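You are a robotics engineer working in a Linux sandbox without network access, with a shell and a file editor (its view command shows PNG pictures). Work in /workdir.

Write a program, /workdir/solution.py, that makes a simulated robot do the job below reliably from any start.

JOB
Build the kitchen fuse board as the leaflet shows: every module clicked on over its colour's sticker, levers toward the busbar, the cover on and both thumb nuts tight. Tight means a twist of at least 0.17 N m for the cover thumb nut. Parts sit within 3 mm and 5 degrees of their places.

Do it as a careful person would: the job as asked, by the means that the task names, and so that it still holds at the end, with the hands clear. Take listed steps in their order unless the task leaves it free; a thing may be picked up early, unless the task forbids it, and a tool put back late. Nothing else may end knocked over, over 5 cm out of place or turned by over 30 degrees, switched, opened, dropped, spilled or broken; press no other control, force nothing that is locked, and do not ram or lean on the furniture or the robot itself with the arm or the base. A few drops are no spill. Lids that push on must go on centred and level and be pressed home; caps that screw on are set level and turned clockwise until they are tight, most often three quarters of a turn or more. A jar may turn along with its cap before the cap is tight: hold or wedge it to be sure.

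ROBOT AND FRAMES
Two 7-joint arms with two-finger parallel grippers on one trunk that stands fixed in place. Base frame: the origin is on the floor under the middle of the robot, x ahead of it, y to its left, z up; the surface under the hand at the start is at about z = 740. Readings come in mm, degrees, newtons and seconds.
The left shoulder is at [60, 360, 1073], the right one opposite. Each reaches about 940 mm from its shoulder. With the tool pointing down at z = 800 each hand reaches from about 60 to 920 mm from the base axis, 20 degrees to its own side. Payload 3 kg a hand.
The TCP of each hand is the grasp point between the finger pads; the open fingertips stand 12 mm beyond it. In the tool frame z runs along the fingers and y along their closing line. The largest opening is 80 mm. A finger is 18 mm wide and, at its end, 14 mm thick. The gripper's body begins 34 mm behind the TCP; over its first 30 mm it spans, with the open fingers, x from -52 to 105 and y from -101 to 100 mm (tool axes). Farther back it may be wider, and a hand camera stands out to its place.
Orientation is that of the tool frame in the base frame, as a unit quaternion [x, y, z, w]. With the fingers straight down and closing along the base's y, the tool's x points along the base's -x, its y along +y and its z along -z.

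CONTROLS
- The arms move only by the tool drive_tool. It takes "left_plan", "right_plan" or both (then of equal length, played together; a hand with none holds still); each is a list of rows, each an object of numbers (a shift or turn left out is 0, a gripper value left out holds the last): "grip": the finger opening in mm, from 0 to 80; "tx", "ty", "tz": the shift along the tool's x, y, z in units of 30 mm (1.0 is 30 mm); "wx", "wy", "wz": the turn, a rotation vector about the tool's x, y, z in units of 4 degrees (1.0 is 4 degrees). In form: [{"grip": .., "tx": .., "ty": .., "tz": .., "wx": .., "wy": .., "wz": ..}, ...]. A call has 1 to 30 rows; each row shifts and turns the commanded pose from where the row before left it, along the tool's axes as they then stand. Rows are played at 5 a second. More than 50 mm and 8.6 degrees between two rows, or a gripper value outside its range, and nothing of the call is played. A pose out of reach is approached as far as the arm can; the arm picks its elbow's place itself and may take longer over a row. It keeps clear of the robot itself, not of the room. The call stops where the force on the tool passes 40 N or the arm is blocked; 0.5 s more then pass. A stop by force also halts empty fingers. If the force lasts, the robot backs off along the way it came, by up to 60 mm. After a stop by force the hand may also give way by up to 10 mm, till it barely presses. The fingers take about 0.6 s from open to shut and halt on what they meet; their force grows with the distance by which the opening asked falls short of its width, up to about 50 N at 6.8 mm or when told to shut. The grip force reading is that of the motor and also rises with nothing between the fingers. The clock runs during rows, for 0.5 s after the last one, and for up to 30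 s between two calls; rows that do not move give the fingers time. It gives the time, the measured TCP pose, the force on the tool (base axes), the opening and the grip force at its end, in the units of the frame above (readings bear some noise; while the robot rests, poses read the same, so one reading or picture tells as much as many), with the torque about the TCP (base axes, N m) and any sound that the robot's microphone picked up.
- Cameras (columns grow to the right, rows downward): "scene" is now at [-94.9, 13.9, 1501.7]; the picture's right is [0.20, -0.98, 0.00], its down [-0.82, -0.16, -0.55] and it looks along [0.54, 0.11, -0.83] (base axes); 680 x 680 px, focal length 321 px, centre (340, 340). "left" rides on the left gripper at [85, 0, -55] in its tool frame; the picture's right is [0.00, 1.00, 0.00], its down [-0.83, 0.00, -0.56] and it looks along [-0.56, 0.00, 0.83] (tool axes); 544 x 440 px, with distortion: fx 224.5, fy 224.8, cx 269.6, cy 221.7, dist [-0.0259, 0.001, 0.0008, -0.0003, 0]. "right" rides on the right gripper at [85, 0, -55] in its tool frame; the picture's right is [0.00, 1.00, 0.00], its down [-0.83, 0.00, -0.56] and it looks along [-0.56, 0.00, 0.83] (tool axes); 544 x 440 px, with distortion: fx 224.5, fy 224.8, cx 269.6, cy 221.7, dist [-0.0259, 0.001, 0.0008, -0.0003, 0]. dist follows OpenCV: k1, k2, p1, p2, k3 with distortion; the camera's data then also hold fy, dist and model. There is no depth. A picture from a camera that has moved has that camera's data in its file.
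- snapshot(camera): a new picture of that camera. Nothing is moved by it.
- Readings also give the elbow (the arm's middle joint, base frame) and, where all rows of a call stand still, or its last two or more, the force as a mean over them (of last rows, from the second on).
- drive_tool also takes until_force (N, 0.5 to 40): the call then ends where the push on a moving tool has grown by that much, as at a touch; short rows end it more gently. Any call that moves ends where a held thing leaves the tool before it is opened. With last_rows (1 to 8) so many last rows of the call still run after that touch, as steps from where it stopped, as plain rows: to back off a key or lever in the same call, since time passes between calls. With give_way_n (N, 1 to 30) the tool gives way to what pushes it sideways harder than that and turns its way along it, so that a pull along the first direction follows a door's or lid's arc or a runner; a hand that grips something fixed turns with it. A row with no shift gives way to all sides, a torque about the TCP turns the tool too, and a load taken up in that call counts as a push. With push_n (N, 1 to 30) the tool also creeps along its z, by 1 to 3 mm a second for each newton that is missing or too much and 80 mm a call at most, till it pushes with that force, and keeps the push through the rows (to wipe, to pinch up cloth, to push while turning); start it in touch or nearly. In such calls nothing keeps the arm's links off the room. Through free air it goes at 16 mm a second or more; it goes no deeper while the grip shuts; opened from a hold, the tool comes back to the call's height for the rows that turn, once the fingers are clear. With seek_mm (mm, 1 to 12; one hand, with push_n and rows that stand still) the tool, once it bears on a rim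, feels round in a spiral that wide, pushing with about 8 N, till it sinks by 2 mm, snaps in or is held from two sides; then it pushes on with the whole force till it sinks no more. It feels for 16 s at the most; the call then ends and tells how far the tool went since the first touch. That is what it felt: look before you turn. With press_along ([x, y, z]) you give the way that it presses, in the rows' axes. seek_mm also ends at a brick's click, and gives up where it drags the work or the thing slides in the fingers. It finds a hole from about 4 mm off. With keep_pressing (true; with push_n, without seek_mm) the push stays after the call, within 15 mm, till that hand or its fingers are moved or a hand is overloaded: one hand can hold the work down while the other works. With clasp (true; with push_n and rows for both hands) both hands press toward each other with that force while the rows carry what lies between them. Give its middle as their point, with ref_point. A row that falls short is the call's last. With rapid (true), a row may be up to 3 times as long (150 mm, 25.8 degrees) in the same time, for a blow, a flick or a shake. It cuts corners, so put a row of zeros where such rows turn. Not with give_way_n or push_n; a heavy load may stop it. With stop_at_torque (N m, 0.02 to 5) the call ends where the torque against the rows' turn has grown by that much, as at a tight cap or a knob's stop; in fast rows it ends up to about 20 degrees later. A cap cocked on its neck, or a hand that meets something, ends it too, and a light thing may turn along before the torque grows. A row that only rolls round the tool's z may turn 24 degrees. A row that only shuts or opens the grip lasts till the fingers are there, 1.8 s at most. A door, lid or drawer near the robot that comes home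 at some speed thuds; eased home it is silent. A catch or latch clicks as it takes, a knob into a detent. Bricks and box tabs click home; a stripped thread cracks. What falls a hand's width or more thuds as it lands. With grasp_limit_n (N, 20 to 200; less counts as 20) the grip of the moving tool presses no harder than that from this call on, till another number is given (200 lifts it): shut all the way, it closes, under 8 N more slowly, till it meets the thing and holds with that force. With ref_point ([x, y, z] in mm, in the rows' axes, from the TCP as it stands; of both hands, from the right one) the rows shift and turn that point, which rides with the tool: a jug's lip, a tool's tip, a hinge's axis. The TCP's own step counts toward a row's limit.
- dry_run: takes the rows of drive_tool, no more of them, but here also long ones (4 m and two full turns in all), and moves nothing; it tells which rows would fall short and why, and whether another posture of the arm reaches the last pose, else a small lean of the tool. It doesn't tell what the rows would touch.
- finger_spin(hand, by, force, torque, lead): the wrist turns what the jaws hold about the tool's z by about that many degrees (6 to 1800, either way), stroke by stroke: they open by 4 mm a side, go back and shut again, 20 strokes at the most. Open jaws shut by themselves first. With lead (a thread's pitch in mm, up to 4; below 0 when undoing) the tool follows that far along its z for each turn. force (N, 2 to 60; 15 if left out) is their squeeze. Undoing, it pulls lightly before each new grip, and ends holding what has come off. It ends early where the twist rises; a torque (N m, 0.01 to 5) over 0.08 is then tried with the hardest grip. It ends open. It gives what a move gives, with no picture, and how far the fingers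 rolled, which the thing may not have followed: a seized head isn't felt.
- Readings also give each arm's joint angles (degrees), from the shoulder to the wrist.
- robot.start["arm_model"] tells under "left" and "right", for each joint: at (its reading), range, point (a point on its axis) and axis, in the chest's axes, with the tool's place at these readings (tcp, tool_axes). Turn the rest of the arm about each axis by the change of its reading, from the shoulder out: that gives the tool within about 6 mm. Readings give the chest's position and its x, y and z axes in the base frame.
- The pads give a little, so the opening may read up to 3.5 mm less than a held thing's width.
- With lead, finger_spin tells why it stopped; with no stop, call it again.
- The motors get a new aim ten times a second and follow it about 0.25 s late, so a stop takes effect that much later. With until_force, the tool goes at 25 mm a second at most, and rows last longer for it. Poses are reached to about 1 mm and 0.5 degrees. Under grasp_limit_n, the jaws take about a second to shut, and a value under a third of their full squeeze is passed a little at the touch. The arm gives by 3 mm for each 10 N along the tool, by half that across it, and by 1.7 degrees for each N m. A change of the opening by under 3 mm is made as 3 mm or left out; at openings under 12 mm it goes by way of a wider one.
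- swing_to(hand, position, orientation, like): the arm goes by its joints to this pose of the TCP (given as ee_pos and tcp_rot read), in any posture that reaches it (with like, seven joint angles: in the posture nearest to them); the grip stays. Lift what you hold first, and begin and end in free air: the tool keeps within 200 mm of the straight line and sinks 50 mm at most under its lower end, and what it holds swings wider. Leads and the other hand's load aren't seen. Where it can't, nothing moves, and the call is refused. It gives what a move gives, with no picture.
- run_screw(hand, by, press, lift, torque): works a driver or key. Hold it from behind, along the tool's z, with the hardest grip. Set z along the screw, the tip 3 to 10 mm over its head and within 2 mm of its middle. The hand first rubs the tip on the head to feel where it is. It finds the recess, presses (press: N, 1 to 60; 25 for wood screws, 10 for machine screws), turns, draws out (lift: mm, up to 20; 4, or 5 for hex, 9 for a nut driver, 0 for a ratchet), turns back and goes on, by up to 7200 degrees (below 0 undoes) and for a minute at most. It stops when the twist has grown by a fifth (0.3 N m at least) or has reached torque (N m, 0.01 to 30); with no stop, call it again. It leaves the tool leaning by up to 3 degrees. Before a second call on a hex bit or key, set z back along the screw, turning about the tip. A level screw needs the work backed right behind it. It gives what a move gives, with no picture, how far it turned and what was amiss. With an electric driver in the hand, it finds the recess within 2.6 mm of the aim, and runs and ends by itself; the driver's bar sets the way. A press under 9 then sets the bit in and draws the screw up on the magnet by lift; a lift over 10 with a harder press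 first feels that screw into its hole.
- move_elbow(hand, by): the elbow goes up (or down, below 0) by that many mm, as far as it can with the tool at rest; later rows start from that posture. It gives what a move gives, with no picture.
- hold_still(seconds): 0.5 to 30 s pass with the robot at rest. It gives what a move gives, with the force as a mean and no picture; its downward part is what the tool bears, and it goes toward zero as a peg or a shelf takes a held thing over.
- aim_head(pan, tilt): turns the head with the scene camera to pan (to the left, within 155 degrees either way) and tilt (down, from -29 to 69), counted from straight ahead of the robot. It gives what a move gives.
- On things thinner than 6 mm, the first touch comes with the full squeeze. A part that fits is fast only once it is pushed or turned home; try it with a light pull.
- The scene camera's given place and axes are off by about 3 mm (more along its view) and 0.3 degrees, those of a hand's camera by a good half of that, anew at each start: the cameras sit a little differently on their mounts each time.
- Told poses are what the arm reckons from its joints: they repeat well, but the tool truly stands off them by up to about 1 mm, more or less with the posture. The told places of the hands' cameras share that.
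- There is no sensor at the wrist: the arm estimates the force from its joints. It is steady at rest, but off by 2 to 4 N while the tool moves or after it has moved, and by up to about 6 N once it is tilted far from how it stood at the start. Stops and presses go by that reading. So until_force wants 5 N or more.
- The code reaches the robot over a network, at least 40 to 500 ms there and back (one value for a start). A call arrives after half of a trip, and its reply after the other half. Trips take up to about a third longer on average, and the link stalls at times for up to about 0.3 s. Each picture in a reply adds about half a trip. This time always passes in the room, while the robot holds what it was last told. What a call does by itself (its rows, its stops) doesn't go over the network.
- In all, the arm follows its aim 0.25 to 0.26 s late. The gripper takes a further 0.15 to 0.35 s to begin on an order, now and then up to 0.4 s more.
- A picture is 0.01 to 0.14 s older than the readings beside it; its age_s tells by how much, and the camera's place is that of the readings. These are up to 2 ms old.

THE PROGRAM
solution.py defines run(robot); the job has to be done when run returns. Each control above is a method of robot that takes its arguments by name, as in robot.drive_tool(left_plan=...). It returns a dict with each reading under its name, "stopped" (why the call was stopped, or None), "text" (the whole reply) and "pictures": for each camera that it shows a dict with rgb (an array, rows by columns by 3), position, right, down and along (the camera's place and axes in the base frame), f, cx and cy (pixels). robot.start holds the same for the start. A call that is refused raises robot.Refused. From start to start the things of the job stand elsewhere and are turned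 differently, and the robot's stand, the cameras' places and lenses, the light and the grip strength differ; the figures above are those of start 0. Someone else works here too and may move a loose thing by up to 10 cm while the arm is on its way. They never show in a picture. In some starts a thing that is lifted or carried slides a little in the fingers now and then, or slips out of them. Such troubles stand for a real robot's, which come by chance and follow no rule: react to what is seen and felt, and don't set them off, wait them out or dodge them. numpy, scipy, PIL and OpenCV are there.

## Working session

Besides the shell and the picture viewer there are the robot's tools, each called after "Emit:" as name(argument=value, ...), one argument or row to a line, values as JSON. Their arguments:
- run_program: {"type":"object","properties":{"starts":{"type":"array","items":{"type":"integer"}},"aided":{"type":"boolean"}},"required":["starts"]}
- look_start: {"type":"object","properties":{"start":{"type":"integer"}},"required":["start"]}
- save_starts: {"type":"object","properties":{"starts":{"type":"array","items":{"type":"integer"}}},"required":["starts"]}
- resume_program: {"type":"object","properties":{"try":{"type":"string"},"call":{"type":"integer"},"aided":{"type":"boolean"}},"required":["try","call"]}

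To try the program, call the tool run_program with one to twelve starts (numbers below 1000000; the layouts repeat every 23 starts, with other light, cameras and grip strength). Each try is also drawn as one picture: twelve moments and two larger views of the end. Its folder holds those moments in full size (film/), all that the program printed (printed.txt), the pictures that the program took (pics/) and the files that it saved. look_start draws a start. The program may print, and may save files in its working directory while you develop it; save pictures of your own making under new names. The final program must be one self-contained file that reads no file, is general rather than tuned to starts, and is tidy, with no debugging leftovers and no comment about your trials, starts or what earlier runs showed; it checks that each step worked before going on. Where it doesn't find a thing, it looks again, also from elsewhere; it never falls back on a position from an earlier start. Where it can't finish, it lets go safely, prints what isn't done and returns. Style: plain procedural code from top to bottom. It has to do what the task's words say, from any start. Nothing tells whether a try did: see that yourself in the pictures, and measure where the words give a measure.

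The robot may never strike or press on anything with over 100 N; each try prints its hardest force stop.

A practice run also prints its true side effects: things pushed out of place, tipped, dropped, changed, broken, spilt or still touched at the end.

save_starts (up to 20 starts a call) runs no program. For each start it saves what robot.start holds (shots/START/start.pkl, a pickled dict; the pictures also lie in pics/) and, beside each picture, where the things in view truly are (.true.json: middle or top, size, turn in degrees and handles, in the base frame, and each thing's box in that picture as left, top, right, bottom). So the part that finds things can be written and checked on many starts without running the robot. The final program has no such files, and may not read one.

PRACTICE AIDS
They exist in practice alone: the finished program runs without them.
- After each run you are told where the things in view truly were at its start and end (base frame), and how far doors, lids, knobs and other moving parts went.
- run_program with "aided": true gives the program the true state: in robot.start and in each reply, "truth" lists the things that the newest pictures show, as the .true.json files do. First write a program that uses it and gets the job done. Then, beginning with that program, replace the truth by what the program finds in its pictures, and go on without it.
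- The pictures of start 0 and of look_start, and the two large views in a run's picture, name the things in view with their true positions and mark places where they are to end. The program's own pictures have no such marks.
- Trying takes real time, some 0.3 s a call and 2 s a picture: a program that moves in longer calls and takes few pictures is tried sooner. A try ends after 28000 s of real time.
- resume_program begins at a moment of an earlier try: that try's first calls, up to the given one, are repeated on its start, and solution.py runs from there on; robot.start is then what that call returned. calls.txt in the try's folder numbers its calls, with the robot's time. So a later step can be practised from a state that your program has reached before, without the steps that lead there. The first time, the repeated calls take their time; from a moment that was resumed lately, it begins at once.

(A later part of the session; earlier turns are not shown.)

```bash
cd /workdir && cat src/30_vision.py exp/dev.py tools/lg.sh; ls exp tools runs | head -150
```

```text
# ---------------------------------------------------------------- pictures and fitting models to them

def project(view, points):
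    """Pixel places and depths."""
    local = (points - view['camera'][:3, 3]) @ view['camera'][:3, :3]
    depth = np.maximum(local[..., 2:], 1.0)
    return local[..., :2] / depth * view['focal'] + view['centre'], depth[..., 0]


def sample(image, pixels, method=cv2.INTER_LINEAR):
    """Image values at a rows x columns array of pixel places."""
    return cv2.remap(image, pixels.astype(np.float32), None, method, borderMode=cv2.BORDER_REPLICATE)


def make_view(picture, hand, tcp, gap):
    """An undistorted picture with the poses of its camera and of the tool that carries it."""
    focal, centre = picture['f'], np.array([picture['cx'], picture['cy']]) - 0.5
    lens = np.array([[focal, 0, centre[0]], [0, picture.get('fy', focal), centre[1]], [0, 0, 1]])
    maps = cv2.initUndistortRectifyMap(lens, np.array(picture.get('dist', np.zeros(5))), None,
                                       np.array([[focal, 0, centre[0]], [0, focal, centre[1]], [0, 0, 1]]),
                                       picture['rgb'].shape[1::-1], cv2.CV_32FC1)
    axes = Rotation.from_matrix(np.array([picture[axis] for axis in ('right', 'down', 'along')]).T).as_matrix()
    tool = frame(tcp)
    tool[:3, :3] = axes @ JOB['mounts'][hand][:3, :3].T
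    return {'image': cv2.remap(np.ascontiguousarray(picture['rgb']), *maps, cv2.INTER_CUBIC), 'focal': focal, 'centre': centre,
            'hand': hand, 'gap': gap, 'tool': tool, 'camera': tool @ JOB['mounts'][hand]}


def edge_offsets(view, pixels, normals, blur):
    """How far along its normal the picture's edge lies from each pixel place, and how sure that is (0 to 1)."""
    if 'smooth' not in view:
        view['smooth'] = cv2.GaussianBlur(255 * (view['image'] / np.float32(255)) ** 0.75, (0, 0), 0.5).astype(np.float16)
    steps = np.arange(-int(2.5 * blur + 2), int(2.5 * blur + 2) + 0.1, 0.5)
    across = pixels[:, None] + steps[:, None] * normals[:, None]
    smooth = view['smooth'].astype(np.float32)
    profile = sum(sample(smooth, across + aside * normals[:, None, ::-1] * [1, -1], cv2.INTER_CUBIC) for aside in (-1, 0, 1)) / 3
    slope = np.linalg.norm(profile[:, 2:] - profile[:, :-2], axis=2)
    before, peak, after = slope[:, :-2], slope[:, 1:-1], slope[:, 2:]
    strength = np.where((peak > before) & (peak >= after) & (peak > 4), peak / (peak + 18), 0)
    place = steps[2:-2] + np.clip(0.25 * (before - after) / np.minimum(before - 2 * peak + after, -1e-6), -0.5, 0.5)
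    weight = strength * np.exp(-0.5 * (place / blur) ** 2)
    return (weight * place).sum(1) / (weight.sum(1) + 1e-9), weight.max(1)


def in_sight(view, points, things):
    """Which points the camera sees past the hand and the given things."""
    pixels, depth = project(view, points)
    eye = view['camera'][:3, 3]
    seen = (depth > 25) & (pixels > 5).all(1) & (pixels < [view['image'].shape[1] - 6, BODY_ROW]).all(1)
    screens = [(view['tool'], grown(finger_boxes(view['gap']), 1.2))]
    screens += [(thing['pose'], grown(MODELS[thing['kind']]['boxes'], -0.1)) for thing in things]
    for pose, boxes in screens:
        inward = np.linalg.inv(pose)
        local, bounds = apply(inward, points), np.array([[boxes[:, 0].min(0), boxes[:, 1].max(0)]])
        rays = apply(inward, [eye]) - local
        near = np.flatnonzero(seen & crosses(local, rays, bounds))
        seen[near] = ~crosses(local[near], rays[near], boxes)
    return seen


def showing_edges(view, thing, others):
    """The edges that a picture can show: of black things only the outline."""
    model = MODELS[thing['kind']]
    seen = in_sight(view, apply(thing['pose'], model['edges']), [thing, *others])
    if thing['kind'] in ('grommet', 'nut'):
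        eye = apply(np.linalg.inv(thing['pose']), [view['camera'][:3, 3]])
        brass = (thing['kind'] == 'nut') & (np.hypot(*model['edges'][:, :2].T) < 6)
        seen &= brass | ~crosses(model['edges'], model['edges'] - eye, grown(model['boxes'], -0.4))
    return seen


def edge_terms(view, points, directions, centre, blur):
    """Offsets of the picture's edges, their weights, and how the model's edges move with a shift or a turn about centre."""
    pixels, depth = project(view, points)
    along = project(view, points + 0.1 * directions)[0] - pixels
    length = np.linalg.norm(along, axis=1, keepdims=True) + 1e-9
    normals = along[:, ::-1] * [1, -1] / length
    offsets, weights = edge_offsets(view, pixels, normals, blur)
    gradient = np.c_[normals * view['focal'], -((pixels - view['centre']) * normals).sum(1)] / depth[:, None] @ view['camera'][:3, :3].T
    return offsets, weights, np.minimum(1, length[:, 0] * 15), np.c_[gradient, np.radians(np.cross(points - centre, gradient))]


def fit(thing, views, freedom, others=(), blurs=(3, 2, 1.5, 1, 0.7, 0.7), axes=np.eye(3)):
    """The thing with its pose drawn onto the edges in the views. freedom: expected shifts and turns, along and about axes."""
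    model, pose = MODELS[thing['kind']], thing['pose']
    centre = apply(pose, [model['middle']])[0]
    basis = np.kron(np.eye(2), axes) * freedom
    change, normal, sharpness = np.zeros(6), np.eye(6), 0.0
    for count, blur in enumerate(blurs):
        points, directions = apply(pose, model['edges']), model['directions'] @ pose[:3, :3].T
        if count % 3 == 0:
            sights = [showing_edges(view, dict(thing, pose=pose), others) for view in views]
        normal, pull, found, sought = np.eye(6), -change, 0.0, 1e-9
        for view, seen in zip(views, sights):
            if seen.sum() > 4:
                offsets, weights, shares, rates = edge_terms(view, points[seen], directions[seen], centre, blur)
                found, sought = found + weights @ shares, sought + shares.sum()
                rates = rates @ basis
                weighted = rates.T * weights * shares / max(blur, 0.7) ** 2
                normal, pull = normal + weighted @ rates, pull + weighted @ offsets
        change = change + np.linalg.solve(normal, pull)
        step = basis @ change
        pose = frame(centre + step[:3], step[3:]) @ frame(-centre) @ thing['pose']
        sharpness = found / sought
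    return dict(thing, pose=pose, sharpness=sharpness, samples=sought, doubt=np.sqrt(np.diag(np.linalg.inv(normal))) * freedom)


def edge_support(view, points, directions, moves):
    """For each of the moves (poses in the base frame), how well the moved edges lie on edges of the picture (0 to 1)."""
    smooth = cv2.GaussianBlur(255 * (view['image'] / np.float32(255)) ** 0.75, (0, 0), 0.8)
    across, down = (cv2.Sobel(smooth, -1, *order) / 8 for order in ((1, 0), (0, 1)))
    tensor = np.dstack([(across * across).sum(2), 2 * (across * down).sum(2), (down * down).sum(2)])
    along = project(view, points + 0.1 * directions)[0] - project(view, points)[0]
    length = np.linalg.norm(along, axis=1) + 1e-9
    x, y = along[:, 1] / length, -along[:, 0] / length
    shares, support = np.minimum(1, 15 * length), []
    for first in range(0, len(moves), 1000):
        values = sample(tensor, project(view, apply(moves[first:first + 1000], points))[0])
        slope = np.sqrt(np.maximum((values * np.float32(np.c_[x * x, x * y, y * y])).sum(2), 0))
        support.append(slope / (slope + 10) @ shares / shares.sum())
    return np.concatenate(support)


def likely_poses(thing, view, others, axes, spans, count):
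    """Poses from which to fit a thing that may have moved. spans: the shifts and turns to try, along and about the axes."""
    model, seen = MODELS[thing['kind']], showing_edges(view, thing, others)
    if seen.sum() < 10:
        return []
    seen = np.flatnonzero(seen)[::seen.sum() // 200 + 1]
    steps = np.stack(np.meshgrid(*spans, indexing='ij'), -1).reshape(-1, 6)
    moves, centre = np.tile(np.eye(4), (len(steps), 1, 1)), centre_of(thing)
    moves[:, :3, :3] = Rotation.from_rotvec(steps[:, 3:] @ axes.T, degrees=True).as_matrix()
    moves[:, :3, 3] = centre + steps[:, :3] @ axes.T - moves[:, :3, :3] @ centre
    support = edge_support(view, apply(thing['pose'], model['edges'][seen]), model['directions'][seen] @ thing['pose'][:3, :3].T, moves)
    steps[:, 3:] *= np.radians(model['radius'])
    poses = []
    for _ in range(count):
        best = support.argmax()
        poses.append(moves[best] @ thing['pose'])
        support[np.linalg.norm(steps - steps[best], axis=1) < 3] = 0
    return poses


def calibrate(view):
    """How the camera really sits on the hand, from the open fingers' edges in its picture."""
    share = np.linspace(0, 1, 10)[:, None]
    ends = np.array(FINGER_EDGES, float) + [0, view['gap'] / 2, 0]
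    ends = np.concatenate([ends, ends * [1, -1, 1]])
    points = apply(view['tool'], (ends[:, :1] * (1 - share) + ends[:, 1:] * share).reshape(-1, 3))
    directions = np.repeat(ends[:, 1] - ends[:, 0], 10, 0) @ view['tool'][:3, :3].T
    directions /= np.linalg.norm(directions, axis=1, keepdims=True)
    grey = cv2.GaussianBlur(view['image'].astype(np.float32).mean(2), (0, 0), 1)
    slopes = np.dstack([cv2.Sobel(grey, -1, 0, 1), -cv2.Sobel(grey, -1, 1, 0)]) / 8
    along = project(view, points + 0.1 * directions)[0] - project(view, points)[0]
    shifts = np.stack(np.meshgrid(*[np.arange(-7, 7.1, 0.7)] * 3), -1).reshape(-1, 3)
    slope = abs((sample(slopes, project(view, points + shifts[:, None])[0]) * along).sum(2)) / np.linalg.norm(along, axis=1)
    shift = shifts[(slope / (slope + 8)).mean(1).argmax()]
    for blur in (1.5, 1, 1, 0.7, 0.7):
        offsets, weights, _, rates = edge_terms(view, points + shift, directions, 0, blur)
        weighted = rates[:, :3].T * weights
        shift = shift + np.linalg.solve(weighted @ rates[:, :3] + 0.1 * np.eye(3), weighted @ offsets)
    return -shift @ view['tool'][:3, :3]

import json, pickle, time, os
np.set_printoptions(precision=1, suppress=True, linewidth=250)
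JOB['calls'] = 0
LOG = open('log.txt', 'w') if os.environ.get('OFFLINE') is None else None
RESUME = None
def note(*a):
    s = '[%d %.0fs] ' % (JOB['calls'], JOB.get('reply', {}).get('t', 0)) + ' '.join(str(x) for x in a)
    if LOG: LOG.write(s + '\n'); LOG.flush()
    else: print(s)
def extra():
    r = JOB['reply']
    return [l[:260] for l in r['text'].split('\n') if l and not l.startswith(('left_', 'right_', 'chest', 'head', 't:', 'left joints', 'right joints', 'stops so far'))]
def log_call(control, arguments):
    JOB['calls'] += 1
    ex = extra()
    if LOG:
        h = JOB['hand']; t = tool_now(h); C = JOB['case']['pose'] if JOB.get('case') else np.eye(4)
        with open('trace.txt', 'a') as f:
            f.write('%d %s %s %s %s F %s T %s op %s %s %s\n' % (JOB['calls'], control[:5], h[0], (np.linalg.inv(C) @ t)[:3, 3], np.round(yaw_pitch(t), 1), force_now(h) @ C[:3, :3],
                    (100 * np.array(JOB['reply'][h + '_wrist_torque']) @ C[:3, :3]).round(), opening(h), 'STOP' if JOB['reply']['stopped'] else '', [l for l in ex if l.startswith('heard')] or ''))
    ex = [l.split('; the commanded')[0] for l in ex if 'changed by as much as was asked' not in l]
    if ex: note('   !', control, {k: v for k, v in arguments.items() if k in ('until_force', 'push_n', 'seek_mm')} or '', ex)
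def shot(name, view, things, others=()):
    s = 2
    im = cv2.resize((255 * (view['image'][:400] / 255) ** .75).astype(np.uint8), None, fx=s, fy=s, interpolation=cv2.INTER_CUBIC)
    for k, t in enumerate(things):
        P = apply(t['pose'], MODELS[t['kind']]['edges'])
        for q in (project(view, P[showing_edges(view, t, others)])[0] + .5) * s - .5:
            cv2.circle(im, (int(q[0] * 16), int(q[1] * 16)), 10, ((255, 0, 0), (0, 255, 255))[k % 2], -1, cv2.LINE_AA, 4)
    cv2.imwrite('v%04d_%s.jpg' % (JOB['calls'], name), im[:, :, ::-1])
def log_fit(tag, view, start, fitted, around, colour):
    ax = view['tool'][:3, :3] if tag == 'load' else np.eye(3)
    note('  fit', tag, start['kind'], 'shift', (centre_of(fitted) - centre_of(start)) @ ax, 'turn', rotation_vector(fitted['pose'] @ np.linalg.inv(start['pose'])) @ ax,
         'sharp %.2f n %d' % (fitted['sharpness'], fitted['samples']), np.round(colour, 2).tolist() or '')
    cv2.imwrite('i%04d.png' % JOB['calls'], view['image'][:, :, ::-1])
    with open('fits.pkl', 'ab') as f:
        pickle.dump({'call': JOB['calls'], 'tag': tag, 'kind': start['kind'], 'start': start['pose'], 'pose': fitted['pose'], 'left': len(JOB['to do']),
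                     'view': {k: view[k] for k in ('focal', 'centre', 'hand', 'gap', 'tool', 'camera')}, 'around': [{'kind': t['kind'], 'pose': t['pose']} for t in around]}, f)
def log_survey(views):
    JOB.pop('debug', None)
    if JOB['surveys'] > 1:
        keep = [dict({k: v[k] for k in ('focal', 'centre', 'hand', 'gap', 'tool', 'camera')}, image=cv2.imencode('.png', v['image'])[1]) for v in views]
        pickle.dump({'views': keep, 'tints': JOB['tints'], 'things': JOB['things'], 'left': len(JOB['to do'])}, open('survey%04d.pkl' % JOB['calls'], 'wb'))
    note('survey:', '; '.join('%s %s %s %.2f' % (t['kind'], centre_of(t)[:2].round().astype(int), ('up' if turn_of(t) in UPRIGHT else turn_of(t)) if rests_flat(t) else 'ASKEW %s' % t['pose'][2, :3].round(2).tolist(), t['merit']) for t in JOB['things']))
    missing = [k for k, _ in JOB['to do']]
    for t in JOB['things']:
        if t['kind'] in missing: missing.remove(t['kind'])
    if missing or JOB['surveys'] > 1: print('survey', JOB['calls'], missing or '', [t['kind'] for t in JOB['things'] if not rests_flat(t)] or '')
def log_choice(kind, choice):
    if not choice: note('=== ', kind, 'NO PLAN'); print(kind, 'NO PLAN'); return
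    th, o = choice; a = yaw_pitch(tool_at(th['pose'], o)); b = yaw_pitch(o['goal'] @ o['grasp'])
    note('=== ', kind, ('' if th['kind'] == kind else 'CLEAR ' + th['kind']) + ('SKEW' if 'skew' in o else ''), centre_of(th), '%s site %d %s y%d p%d > y%d p%d slack %d worth %.0f' % (o['hand'], o['site'], o['grasp'][:3, 3].round(1), *np.round(a), *np.round(b), o['gap'] - o['width'], o['worth']), 'SEAT' if 'seat' in o else 'to %s' % o['goal'][:2, 3])
def checkpoint(choice=None):
    state = {k: v for k, v in JOB.items() if k not in ('robot', 'reply')}; state['doubted'] = choice and choice[0]
    pickle.dump(state, open('state%04d.pkl' % JOB['calls'], 'wb'))
    note('checkpoint', JOB['to do'][0][0] if JOB['to do'] else '', 'cpu %.0f' % time.process_time())
def resumed(robot):
    if RESUME is None: return False
    import base64, zlib
    JOB.update(pickle.loads(zlib.decompress(base64.b64decode(RESUME))), robot=robot, reply=robot.start)
    for kind, blocks in kind_blocks().items(): build_model(kind, blocks)
    done = steps()[:len(steps()) - len(JOB['to do'])]
    for kind, seats in done: add_to_case(kind, seats[0])
    JOB['to do'] = steps()[len(done):]; JOB.setdefault('surveys', 1); JOB.setdefault('failed', []); JOB.setdefault('leeway', 0)
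    if JOB.get('doubted'): survey(JOB.pop('doubted'))
    return True
def rep(tag, goal=None):
    h = JOB['hand']; r = JOB['reply']; t = tool_now(h); C = JOB['case']['pose'][:3, :3]
    note('##', tag, 'off', (t[:3, 3] - goal[:3, 3]) @ C, 'turn', rotation_vector(t @ np.linalg.inv(goal)) @ C, 'F', np.array(r[h + '_contact_force']) @ C, 'op', r[h + '_opening'])
SHOTS = []
def log_look(p, hand):
    JOB['calls'] += 1
    if not JOB['tints']:
        SHOTS.append(dict(p, hand=hand, tcp=JOB['reply'][hand + '_ee_pos'], gap=opening(hand)))
        if len(SHOTS) == 2 * len(SURVEY):
            pickle.dump(SHOTS, open('survey.pkl', 'wb')); SHOTS.clear()
#!/bin/bash
# lg.sh RUN FROM TO [pattern to drop]: compact log between two calls
awk -v a=$2 -v b=$3 '{n=substr($1,2)+0; if(n>=a&&n<=b)print}' /workdir/runs/$1/log.txt | grep -v -E "${4:-travel|checkpoint|push \[}" | sed -E 's/ +/ /g; s/\[ /[/g; s/ \]/]/g; s/-0\.([] ])/0\1/g; s/([0-9])\.([] ])/\1\2/g; s/ [0-9]+s\]/]/; s/stopped in row [0-9]+ \((left|right) hand\): //; s/the force on the tool passed its limit/LIMIT/; s/\(the readings are from after the stop\)//; s/drive_tool //' | cut -c1-${W:-190}
exp:
dev.py
e1.py
e10.py
e11.py
e12.py
e13.py
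e14.py
e15.py
e2.py
e3.py
e4.py
e5.py
e6.py
e7.py
e8.py
e9.py
lib0.py

runs:
003_start0
004_start0
005_start0
006_start0
007_start0
008_start0
009_start0
010_start23
010_start30
010_start33
010_start37
011_start23
012_start23
013_start30
013_start46
014_start24
014_start25
014_start26
014_start27
014_start28
014_start29
014_start31
014_start32
014_start34
014_start35
015_start0
016_start36
016_start38
017_start39
017_start40
017_start41
017_start42
017_start43
017_start44
017_start45
017_start59
018_start40
019_start40
020_start40
021_start40
022_start40
023_start40
024_start40
025_start40
026_start47
026_start48
026_start49
026_start50
026_start51
026_start52
026_start53
026_start54
026_start55
026_start56
026_start57
026_start58

tools:
cam.py
close.py
crop.py
d.py
edit.py
env.py
fit.py
fv.py
lg.sh
list.py
mcase.py
mfinger.py
mont.py
mparts.py
refine.py
tplan.py
tsearch.py
why.py
why2.py
zoom.py
```

```bash
cd /workdir && ls runs/026_start49/state* | tail -5; grep -n "checkpoint" runs/026_start49/log.txt | tail -5; for s in 47 51 56 58 49 53 54 55 57; do echo S$s $(grep "checkpoint" runs/026_start$s/log.txt | grep -E "cover|nut" | awk '{print $1, $4}' | tr '\n' ' '); done
```

```text
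runs/026_start49/state0932.pkl
runs/026_start49/state0972.pkl
runs/026_start49/state1028.pkl
runs/026_start49/state1124.pkl
runs/026_start49/state1213.pkl
495:[932 1353s] checkpoint end stop cpu 145
517:[972 1412s] checkpoint cover cpu 151
543:[1028 1488s] checkpoint nut cpu 159
575:[1124 1828s] checkpoint nut cpu 170
603:[1213 2118s] checkpoint  cpu 180
S47 [925 cover [981 nut
S51 [1010 cover [1064 nut [1155 nut
S56 [1070 cover [1128 nut [1235 nut [1383 nut [1537 nut [1688 nut [1835 nut
S58 [887 cover [942 nut [1026 nut [1133 nut [1184 nut [1235 nut [1288 nut [1437 nut
S49 [972 cover [1028 nut [1124 nut
S53 [1051 cover [1111 nut [1194 nut
S54 [1002 cover [1054 nut [1139 nut
S55 [1054 cover [1105 nut [1194 nut
S57 [911 cover [965 nut [1049 nut
```

```bash
cd /workdir && a=$(grep "checkpoint cover" runs/026_start49/log.txt | head -1 | sed 's/\[\([0-9]*\).*/\1/'); W=220 tools/lg.sh 026_start49 $a 9999 | head -70
```

```text
[972] fit case case shift [0.2 0.3 -0.8] turn [0.3 0 -0.1] sharp 0.60 n 1520 
[972] fit after end stop shift [0.1 0.1 -0.6] turn [0 0 0.2] sharp 0.84 n 33 [0.84]
[972] seated [0.1 0.1 -0.6] [0 0 0.2]
[972] === cover [568.8 -205.7 755] left site 1 [0 -51.5 26.5] y-180 p-7 > y180 p-7 slack 9 worth 25 to [492.5 190]
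[977] fit seen cover shift [0.5 -0.5 -1.5] turn [0 0.1 -0.1] sharp 0.66 n 433 [0.57, 0.57, 0.57]
[979] fit seen cover shift [-1.4 -0.6 0] turn [0 0 0] sharp 0.60 n 321 [0.5, 0.49, 0.5]
[986] gripped 56.6 of 57.0 off [0 -0.3 -0.2]
[990] fit load cover shift [0.5 0 0.6] turn [0 0.5 0.1] sharp 0.51 n 184 [0.51, 0.54, 0.55, 0.52]
[994] set down at -0.8 over table 13.4 57.6
[996] === cover [493.3 190.1 754.1] left site 0 [0 51.5 36] y-180 p0 > y-178 p0 slack 14 worth 13 SEAT
[1000] fit seen cover shift [1.5 -0.5 -0.1] turn [0.2 0.1 0] sharp 0.64 n 506 [0.57, 0.57, 0.57]
[1002] fit seen cover shift [-0.1 -0.3 0.8] turn [0.2 0.1 0] sharp 0.59 n 418 [0.48, 0.48, 0.45]
[1009] gripped 56.4 of 57.0 off [-0.5 0.2 0]
[1013] fit load cover shift [0.2 -0.2 0.6] turn [0.3 0.4 -0.1] sharp 0.48 n 310 [0.48, 0.5, 0.5, 0.43]
[1013] fit case case shift [-0.2 -0.3 -0.6] turn [0.4 0 -0.2] sharp 0.61 n 390 
[1019] fit load cover shift [0.1 0 0] turn [-0.1 0.2 0] sharp 0.56 n 265 [0.56, 0.56, 0.51, 0.48]
[1019] fit case case shift [-0.2 -1 -0.7] turn [-0.2 0.2 0.1] sharp 0.54 n 329 
[1025] ## lowered off [0.3 -0.4 18.9] turn [0.1 0 0] F [-0.5 -0.3 -5.8] op 56.4
[1028] fit case case shift [0.3 0.6 -0.9] turn [-0.1 0.1 0] sharp 0.63 n 745 
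[1028] fit after cover shift [-0.5 -0.2 0.5] turn [0.4 0.1 0] sharp 0.71 n 333 [0.71, 0.59, 0.29]
[1028] seated [0.5 0.1 0.5] [-0.4 -0.1 0]
[1028] === nut [237.3 -165.8 748.9] left site 0 [0 0 14.5] y-30 p0 > y152 p0 slack 14 worth 18 SEAT
[1032] fit seen nut shift [0.6 -0.4 0] turn [0 0 0] sharp 0.56 n 84 [0.39, 0.39, 0.39]
[1034] fit seen nut shift [0.1 -0.3 0.5] turn [0 0 0] sharp 0.45 n 84 [0.35, 0.35, 0.34]
[1040] gripped 24.2 of 24.0 off [0.1 0.3 0.1]
[1044] fit load nut shift [0.1 -0.1 -0.2] turn [-0.1 0 0] sharp 0.45 n 68 [0.45, 0.39, 0.39, 0.46]
[1044] fit case case shift [-0.6 0.3 -0.7] turn [0.4 0 0] sharp 0.66 n 855 
[1051] fit load nut shift [0.5 -0.1 -0.3] turn [-0.1 0 0] sharp 0.44 n 66 [0.44, 0.41, 0.42, 0.44]
[1051] fit case case shift [-0.1 0 -1] turn [0.4 -0.1 -0.1] sharp 0.66 n 562 
[1055] ## lowered off [-1.3 -0.2 7.7] turn [0.2 -0.1 -0.1] F [-3 0.5 -1] op 24.2
[1055] stroke 40.20642769892005 -199.79357230107996
[1099] ! finger_spin ['fingers rolled: 240.0', 'strokes: 2']
[1099] spun [-1.6 -0.3 -3.3] (np.float64(159.3801398900814), np.float64(-0.22544896773608522))
[1103] ! finger_spin ['fingers rolled: 240.0', 'strokes: 2']
[1103] spun [-1.9 -0.1 0.2] (np.float64(159.96396520725528), np.float64(0.3583763494377633))
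[1107] ! finger_spin ['heard: pop', 'fingers rolled: 18.0', 'strokes: 4', 'stopped: it has come off its thread and is still held']
[1107] spun [3.5 2 2.8] (np.float64(-1.9492564173637024), np.float64(-0.3514697052956126))
[1111] ! finger_spin ['fingers rolled: 29.0', 'strokes: 4', 'stopped: it turns too hard, or the strokes slip, at about 0.64 N m']
[1111] spun [-2 2.2 0.3] (np.float64(15.173871824617338), np.float64(0.21209946556998469))
[1115] ! finger_spin ['fingers rolled: 66.0', 'strokes: 3']
[1115] spun [-1.4 1.2 9.1] (np.float64(40.75039879816156), np.float64(-0.15966159816895917))
[1119] ! finger_spin ['fingers rolled: 72.0', 'strokes: 4', 'stopped: it turns too hard, or the strokes slip, at about 0.38 N m']
[1119] spun [-5.7 6 5.1] (np.float64(21.429011893453083), np.float64(0.20379277725306344))
[1122] fit case case shift [0.9 0.2 -0.8] turn [0.1 0 0.5] sharp 0.19 n 875 
[1122] fit after nut shift [0.1 0.5 0.6] turn [-0.2 0.6 0] sharp 0.13 n 62 [0.13]
[1122] seated [0 -0.5 0.6] [0.2 -0.6 0]
[1124] fit case case shift [0.8 0.5 -0.5] turn [0.2 0 0.3] sharp 0.22 n 980 
[1124] fit after nut shift [0.7 0.3 0.8] turn [-0.3 0 0] sharp 0.19 n 62 [0.19]
[1124] seated [-0.7 -0.2 0.8] [0.3 0 0]
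[1124] === nut [399.6 -14.5 748.7] left site 0 [0 0 17.5] y0 p0 > y-178 p0 slack 14 worth 16 SEAT
[1128] fit seen nut shift [0.2 0.6 -0.1] turn [0 0 0] sharp 0.55 n 86 [0.39, 0.39, 0.37]
[1130] fit seen nut shift [-0.7 0 0.6] turn [0 0 0] sharp 0.42 n 85 [0.32, 0.32, 0.29]
[1136] gripped 24.7 of 24.0 off [-0.1 -0.1 0.2]
[1140] fit load nut shift [0.9 0 -0.4] turn [0 0 0] sharp 0.42 n 72 [0.42, 0.41, 0.44, 0.41]
[1140] fit case case shift [1.8 1.9 -1] turn [0.2 0 0.2] sharp 0.29 n 643 
[1148] fit load nut shift [0.6 -0.1 -0.2] turn [0 0 0] sharp 0.43 n 70 [0.43, 0.37, 0.42, 0.43]
[1148] fit case case shift [0.5 2 -1.1] turn [-0.1 0.1 1.1] sharp 0.36 n 480 
[1150] ## lowered off [-0.6 0.5 8.5] turn [0 0 0.2] F [-1.6 1 -1.3] op 24.7
[1150] stroke 36.5701890780372 -203.4298109219628
[1165] ! {'push_n': 5} ['the torque grew by the amount asked']
[1194] ! finger_spin ['fingers rolled: 240.0', 'strokes: 2']
[1194] spun [-0.7 0.4 -0.1] (np.float64(155.98644394894183), np.float64(-0.24803833047623114))
[1198] ! finger_spin ['fingers rolled: 88.0', 'strokes: 3', 'stopped: it has come off its thread and is still held']
[1198] spun [-2.5 0.2 -0.3] (np.float64(-17.13661157738448), np.float64(0.4081615941631505))
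[1202] ! finger_spin ['heard: pop', 'fingers rolled: 11.0', 'strokes: 2', 'stopped: it has come off its thread and is still held']
[1202] spun [-0.7 3 1.8] (np.float64(-4.813971688608552), np.float64(-0.20975510373529926))
[1206] ! finger_spin ['fingers rolled: 59.0', 'strokes: 4', 'stopped: it turns too hard, or the strokes slip, at about 0.51 N m']
[1206] spun [0.2 3.3 0] (np.float64(28.822610196986016), np.float64(-0.36130220694481896))
[1210] ! finger_spin ['fingers rolled: 30.0', 'strokes: 4', 'stopped: it turns too hard, or the strokes slip, at about 0.56 N m']
[1210] spun [-1.5 3.2 0.8] (np.float64(-12.516601193993914), np.float64(0.26530303230731145))
```

```bash
cd /workdir && awk '$1>=1050 && $1<=1124' runs/026_start49/trace.txt | sed -E 's/ +/ /g; s/\[ /[/g; s/ \]/]/g' | cut -c1-150; cat exp/e15.py | head -60
```

```text
1050 drive l [-104.5 57.3 89.8] [152. -0.2] F [0.5 -0.8 -1.8] T [16. 7. 14.] op 24.2 
1052 drive l [-104. 55.5 88.7] [151.5 -0.2] F [0.5 -0.3 -1.9] T [1. 28. 6.] op 24.2 
1053 drive l [-103.7 56.9 88.9] [151.5 -0.2] F [0.7 -0.4 -2.1] T [-1. 23. 6.] op 24.2 
1054 drive l [-103.8 56.4 88.9] [151.5 0.1] F [0.4 -0.8 -1.9] T [15. -1. 5.] op 24.2 
1055 drive l [-105.2 56.2 78.8] [151.5 -0.1] F [-3. 0.5 -1.] T [19. -3. 11.] op 24.2 STOP 
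1056 drive l [-105.1 56.1 78.7] [151.6 -0.2] F [0.6 -1.1 -0.9] T [16. -3. 8.] op 32.2 
1057 drive l [-104. 55.5 79.1] [40.2 -0.2] F [0. 0.3 -1.] T [5. -0. -10.] op 32.2 
1058 drive l [-105.3 56.4 75.1] [40.1 -0.] F [0.2 0.5 -0.8] T [0. 14. 5.] op 32.2 
1059 drive l [-105.3 55.8 74.1] [40.2 0.1] F [1.2 -1.6 -0.7] T [-2. 1. -1.] op 25.2 
1060 drive l [-104.6 56. 73.1] [160.3 0.] F [6.4 -4.2 4.4] T [-4. 7. 12.] op 25.2 
1061 drive l [-104.6 56. 73.1] [160.4 0.] F [-0.3 -0.2 -1.3] T [0. 7. 9.] op 32.2 
1062 drive l [-105.6 55.4 70.5] [40.5 -0.1] F [-1.5 -2.3 3.] T [-12. 0. -16.] op 32.2 
1063 drive l [-105.1 57.3 72.7] [39.7 -0.1] F [0.9 -0.8 -1.4] T [2. 14. -2.] op 32.2 
1064 drive l [-104.6 55.9 73.] [39.7 -0.] F [3.5 -3.3 0.] T [-6. 14. -7.] op 25.9 
1065 drive l [-105.2 56.4 72.1] [159.6 0.1] F [3.6 -5.4 5.6] T [8. -7. -7.] op 25.9 
1066 drive l [-105.2 56.4 72.1] [159.6 0.1] F [-0.3 -0.7 -1.7] T [10. -1. -6.] op 31.9 
1067 drive l [-105.8 56.2 70.3] [40.9 -0.1] F [-1.7 -0.7 2.5] T [15. 4. 5.] op 31.9 
1068 drive l [-104.2 57.3 71.7] [39.8 -0.] F [0. 0. -1.7] T [4. 14. -13.] op 31.9 
1069 drive l [-104. 56.8 72.2] [39.7 -0.] F [1.9 -1.8 -0.9] T [-6. 8. -9.] op 25.7 
1070 drive l [-106.3 56.8 71.2] [159.5 0.] F [-2.2 -1.5 3.8] T [7. -23. 15.] op 25.7 
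1071 drive l [-106.3 56.8 71.2] [159.5 0.] F [-0.4 -0.4 -1.3] T [7. -28. 14.] op 31.7 
1072 drive l [-105.9 56.1 70.3] [40.9 -0.] F [-2.2 -3.3 4.2] T [19. 9. 27.] op 31.4 
1073 drive l [-104.1 57.5 71.1] [39.8 -0.] F [-0.3 -0.8 -1.6] T [6. 12. 10.] op 31.7 
1074 drive l [-103.9 56.5 71.2] [39.8 -0.1] F [0.7 -3. -1.4] T [-1. 7. 23.] op 25.0 
1075 drive l [-106.1 56.8 70.1] [159.9 0.1] F [-3.9 -0.5 4.8] T [1. -8. 9.] op 24.7 
1076 drive l [-106.1 56.8 70.1] [159.9 0.] F [0.2 0.7 -0.3] T [3. -1. 8.] op 31.7 
1077 drive l [-105.8 56.5 70.2] [40.5 0.1] F [-1.3 -1.1 4.4] T [3. 15. -2.] op 31.7 
1078 drive l [-103.2 56.5 70.4] [40.1 0.1] F [0. 0. -0.7] T [2. 24. -5.] op 31.7 
1079 drive l [-103.5 56.7 70.6] [39.7 0.1] F [0.4 -0.2 -1.] T [23. 9. -5.] op 25.9 
1080 drive l [-105.9 56.8 70.1] [160. 0.1] F [-6.5 4.6 2.2] T [-48. 4. -24.] op 25.9 
1081 drive l [-105.9 56.8 70.1] [160. 0.] F [-0.5 0.4 -1.5] T [0. 2. -26.] op 31.7 
1082 drive l [-105.2 56.7 70.3] [40.1 -0.1] F [-0.7 -1.1 7.] T [-12. 7. 3.] op 31.7 
1083 drive l [-103.4 56.1 70.3] [40. -0.] F [-1. -0.3 1.5] T [9. 7. 6.] op 31.7 
1084 drive l [-103.3 56.2 70.4] [40.1 -0.] F [-0.7 0.2 1.6] T [4. -1. 8.] op 25.9 
1085 drive l [-103.9 56.1 70.1] [160.1 0.] F [-1.7 -1.1 4.4] T [-21. -31. -5.] op 25.9 
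1086 drive l [-103.9 56.1 70.1] [160.1 0.] F [-0.6 -0.3 -1.2] T [8. -0. -8.] op 31.7 
1087 drive l [-104.5 55.9 70.1] [40.5 -0.] F [-3.1 -2.6 3.3] T [2. 4. -7.] op 31.7 
1088 drive l [-103.5 57. 70.8] [40. 0.1] F [-0.3 -1. -0.9] T [14. -6. 1.] op 31.7 
1089 drive l [-103.1 55.9 70.9] [40. 0.1] F [3.1 -3.9 0.1] T [0. -18. -1.] op 24.2 
1090 drive l [-103.3 56.4 70.1] [160. -0.1] F [1.3 -2.5 3.6] T [1. -20. 13.] op 24.2 
1091 drive l [-103.3 56.4 70.1] [159.7 -0.1] F [-0.8 -0.1 -1.4] T [15. -7. 10.] op 32.2 
1092 drive l [-105.4 56.2 70.4] [40.6 -0.] F [-2.7 -1.2 5.5] T [-6. -8. -10.] op 32.2 
1093 drive l [-103.2 56.5 70.5] [40.2 0.2] F [-0.6 -0.2 -1.] T [3. 1. 7.] op 32.2 
1094 drive l [-102.8 56.3 70.5] [40.1 0.3] F [1.8 -1.2 -0.8] T [-11. 1. 2.] op 25.0 
1095 drive l [-103.8 56.5 70.1] [160. -0.1] F [3.2 -4.6 5.8] T [7. -12. 11.] op 25.0 
1096 drive l [-103.8 56.4 70.1] [159.9 -0.1] F [-0.9 -0.9 -1.7] T [9. -10. 0.] op 31.9 
1097 drive l [-105.2 55.7 70.4] [40.9 -0.1] F [-3.6 -1.9 3.] T [-12. -1. -31.] op 31.7 
1098 drive l [-102.7 57.6 70.7] [39.7 0.4] F [-1.2 -0.2 -1.4] T [3. -20. -13.] op 31.9 
1099 finge l [-103.6 56.4 70.8] [159.4 -0.2] F [0.2 -0.1 -1.8] T [10. -1. 19.] op 39.6 
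1100 drive l [-103.6 56.4 70.8] [159.4 -0.2] F [0.2 -0.1 -1.8] T [9. -1. 20.] op 31.4 
1101 drive l [-103.6 56.3 71.1] [40.9 0.5] F [-0.6 1.1 -1.1] T [-2. 1. -10.] op 31.4 
1102 drive l [-105.2 56.4 73.8] [39.9 -0.1] F [-0.3 0.2 -1.4] T [14. -5. 3.] op 31.4 
1103 finge l [-103.3 56.2 74.3] [160. 0.4] F [-0.6 -0.7 -1.6] T [-4. 2. -2.] op 39.4 
1104 drive l [-103.3 56.2 74.3] [160. 0.4] F [-0.6 -0.7 -1.6] T [-4. 2. -1.] op 32.4 
1105 drive l [-103.4 56. 73.8] [40.2 -0.1] F [0.5 -0.4 -2.1] T [2. 17. -12.] op 32.4 
1106 drive l [-104.9 55.6 74.] [40. -0.1] F [0.1 -0.5 -2.] T [0. 7. -8.] op 32.4 
1107 finge l [-108.8 54.3 76.9] [-1.9 -0.4] F [0.3 -0.3 -1.2] T [-16. -5. 29.] op 24.7 STOP ['heard: pop']
1108 drive l [-108.8 54.3 77.] [-1.9 -0.4] F [-0.9 0.9 -1.7] T [-2. -3. 12.] op 31.7 
1109 drive l [-108.6 53.6 77.1] [40.5 -0.2] F [0.8 -2.4 -1.7] T [1. -0. 12.] op 31.9 
1110 drive l [-105.2 56.3 74.1] [40.1 0.4] F [0.3 -2.3 -0.7] T [2. -13. 8.] op 31.9 
1111 finge l [-103.3 53.9 74.4] [15.2 0.2] F [0.6 0.1 -1.7] T [8. 12. 17.] op 40.1 STOP 
1112 drive l [-103.3 53.9 74.3] [15.2 0.2] F [1. -0.3 -1.7] T [6. 10. 20.] op 31.9 
1113 drive l [-103.2 54.3 74.6] [40.5 0.3] F [0. 0.1 -1.1] T [14. -12. -11.] op 31.9 
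1114 drive l [-105.1 55.5 73.6] [40.1 0.3] F [0.2 0.1 -1.3] T [-3. 0. -2.] op 31.9 
1115 finge l [-103.8 54.9 83.2] [40.8 -0.2] F [1.1 0.4 -0.9] T [5. -5. -5.] op 79.9 STOP 
1116 drive l [-101.3 51.2 81.8] [41.1 -0.1] F [8.9 -7.6 0.] T [-11. -9. 9.] op 32.6 
1117 drive l [-101.1 51.2 81.8] [40.2 -0.] F [9.4 -6.7 0.5] T [-11. -12. 11.] op 32.6 
1118 drive l [-104.8 56.2 79.8] [40.2 -0.3] F [15. -12.9 10.9] T [-25. -15. 14.] op 33.6 
1119 finge l [-99.7 50. 79.2] [21.4 0.2] F [-0.9 -0.3 -1.2] T [4. 1. 18.] op 38.9 STOP 
1120 drive l [-99.7 50. 79.2] [21.4 0.2] F [-0.9 -0.4 -1.2] T [6. 1. 17.] op 31.9 
1121 drive l [-99.9 49.9 124.] [21.4 0.2] F [0.1 -0.2 -1.5] T [15. 4. 2.] op 31.9 
1123 drive l [-99.6 49.8 149.1] [21.4 0.2] F [-0. -0.8 -1.5] T [21. -18. 12.] op 31.9 

def truth():
    for cam in (JOB['hand'], 'scene'):
        r = JOB['robot'].snapshot(camera=cam)
        ts = [t for t in r.get('truth', []) if 'nut' in t['name'] and t['centre'][2] > 780 or 'case' in t['name']]
        if len(ts) > 1: break
    print('   ', [(t['name'][-4:], t['centre'], t['yaw'], t['tilt']) for t in ts])
def run(robot):
    resumed(robot); JOB['hand'] = h = 'right'
    kind, seats = JOB['to do'][0]
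    nut = min((t for t in JOB['things'] if t['kind'] == 'nut'), key=lambda t: np.linalg.norm(centre_of(t)[:2] - (349, 144)))
    JOB['case as seen'] = JOB['case']['pose']
    seat = seats[0]
    JOB['load'] = dict(nut, grasp=np.linalg.inv(raised(JOB['case']['pose'] @ seat, 13.8)) @ tool_now(h), width=24, opening=opening(h))
    move(h, raised(tool_now(h), 3))
    print(enter_socket(seat)); truth()
    centre = np.append(tool_now(h)[:2, 3], tool_for(seat)[2, 3] + 3)
    first, last = free_stroke(h, centre)
    for k in range(8):
        wind_back(h, hand_pose(centre, first)); set_grip(h, 0)
        roll(h, first - last, 15, push_n=5, stop_at_torque=0.45)
    def yaw():
        r = robot.snapshot(camera=h)
        ts = [t for t in r.get('truth', []) if 'nut' in t['name'] and t['centre'][2] > 780]
        if not ts: ts = [t for t in robot.snapshot(camera='scene').get('truth', []) if 'nut' in t['name'] and t['centre'][2] > 780]
        return [t['yaw'] for t in ts]
    for kw in [dict(by=240, force=15, torque=0.18)] * 2 + [dict(by=120, force=15, torque=0.22), dict(by=120, force=15, torque=0.27), dict(by=120, force=60, torque=0.3), dict(by=120, force=15), dict(by=120, force=60), dict(by=120, force=60, torque=0.6)]:
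        wind_back(h, hand_pose(centre, first))
        call('finger_spin', hand=h, lead=1.0, **kw); print(kw, extra()[-3:], yaw())
    for by, step in ((60, 8), (40, 2), (90, 20)):
        wind_back(h, hand_pose(centre, first)); set_grip(h, 0)
        roll(h, by, step); print(by, step, JOB['reply']['right_grasp_force'], extra(), yaw())
    set_grip(h, 32)
```

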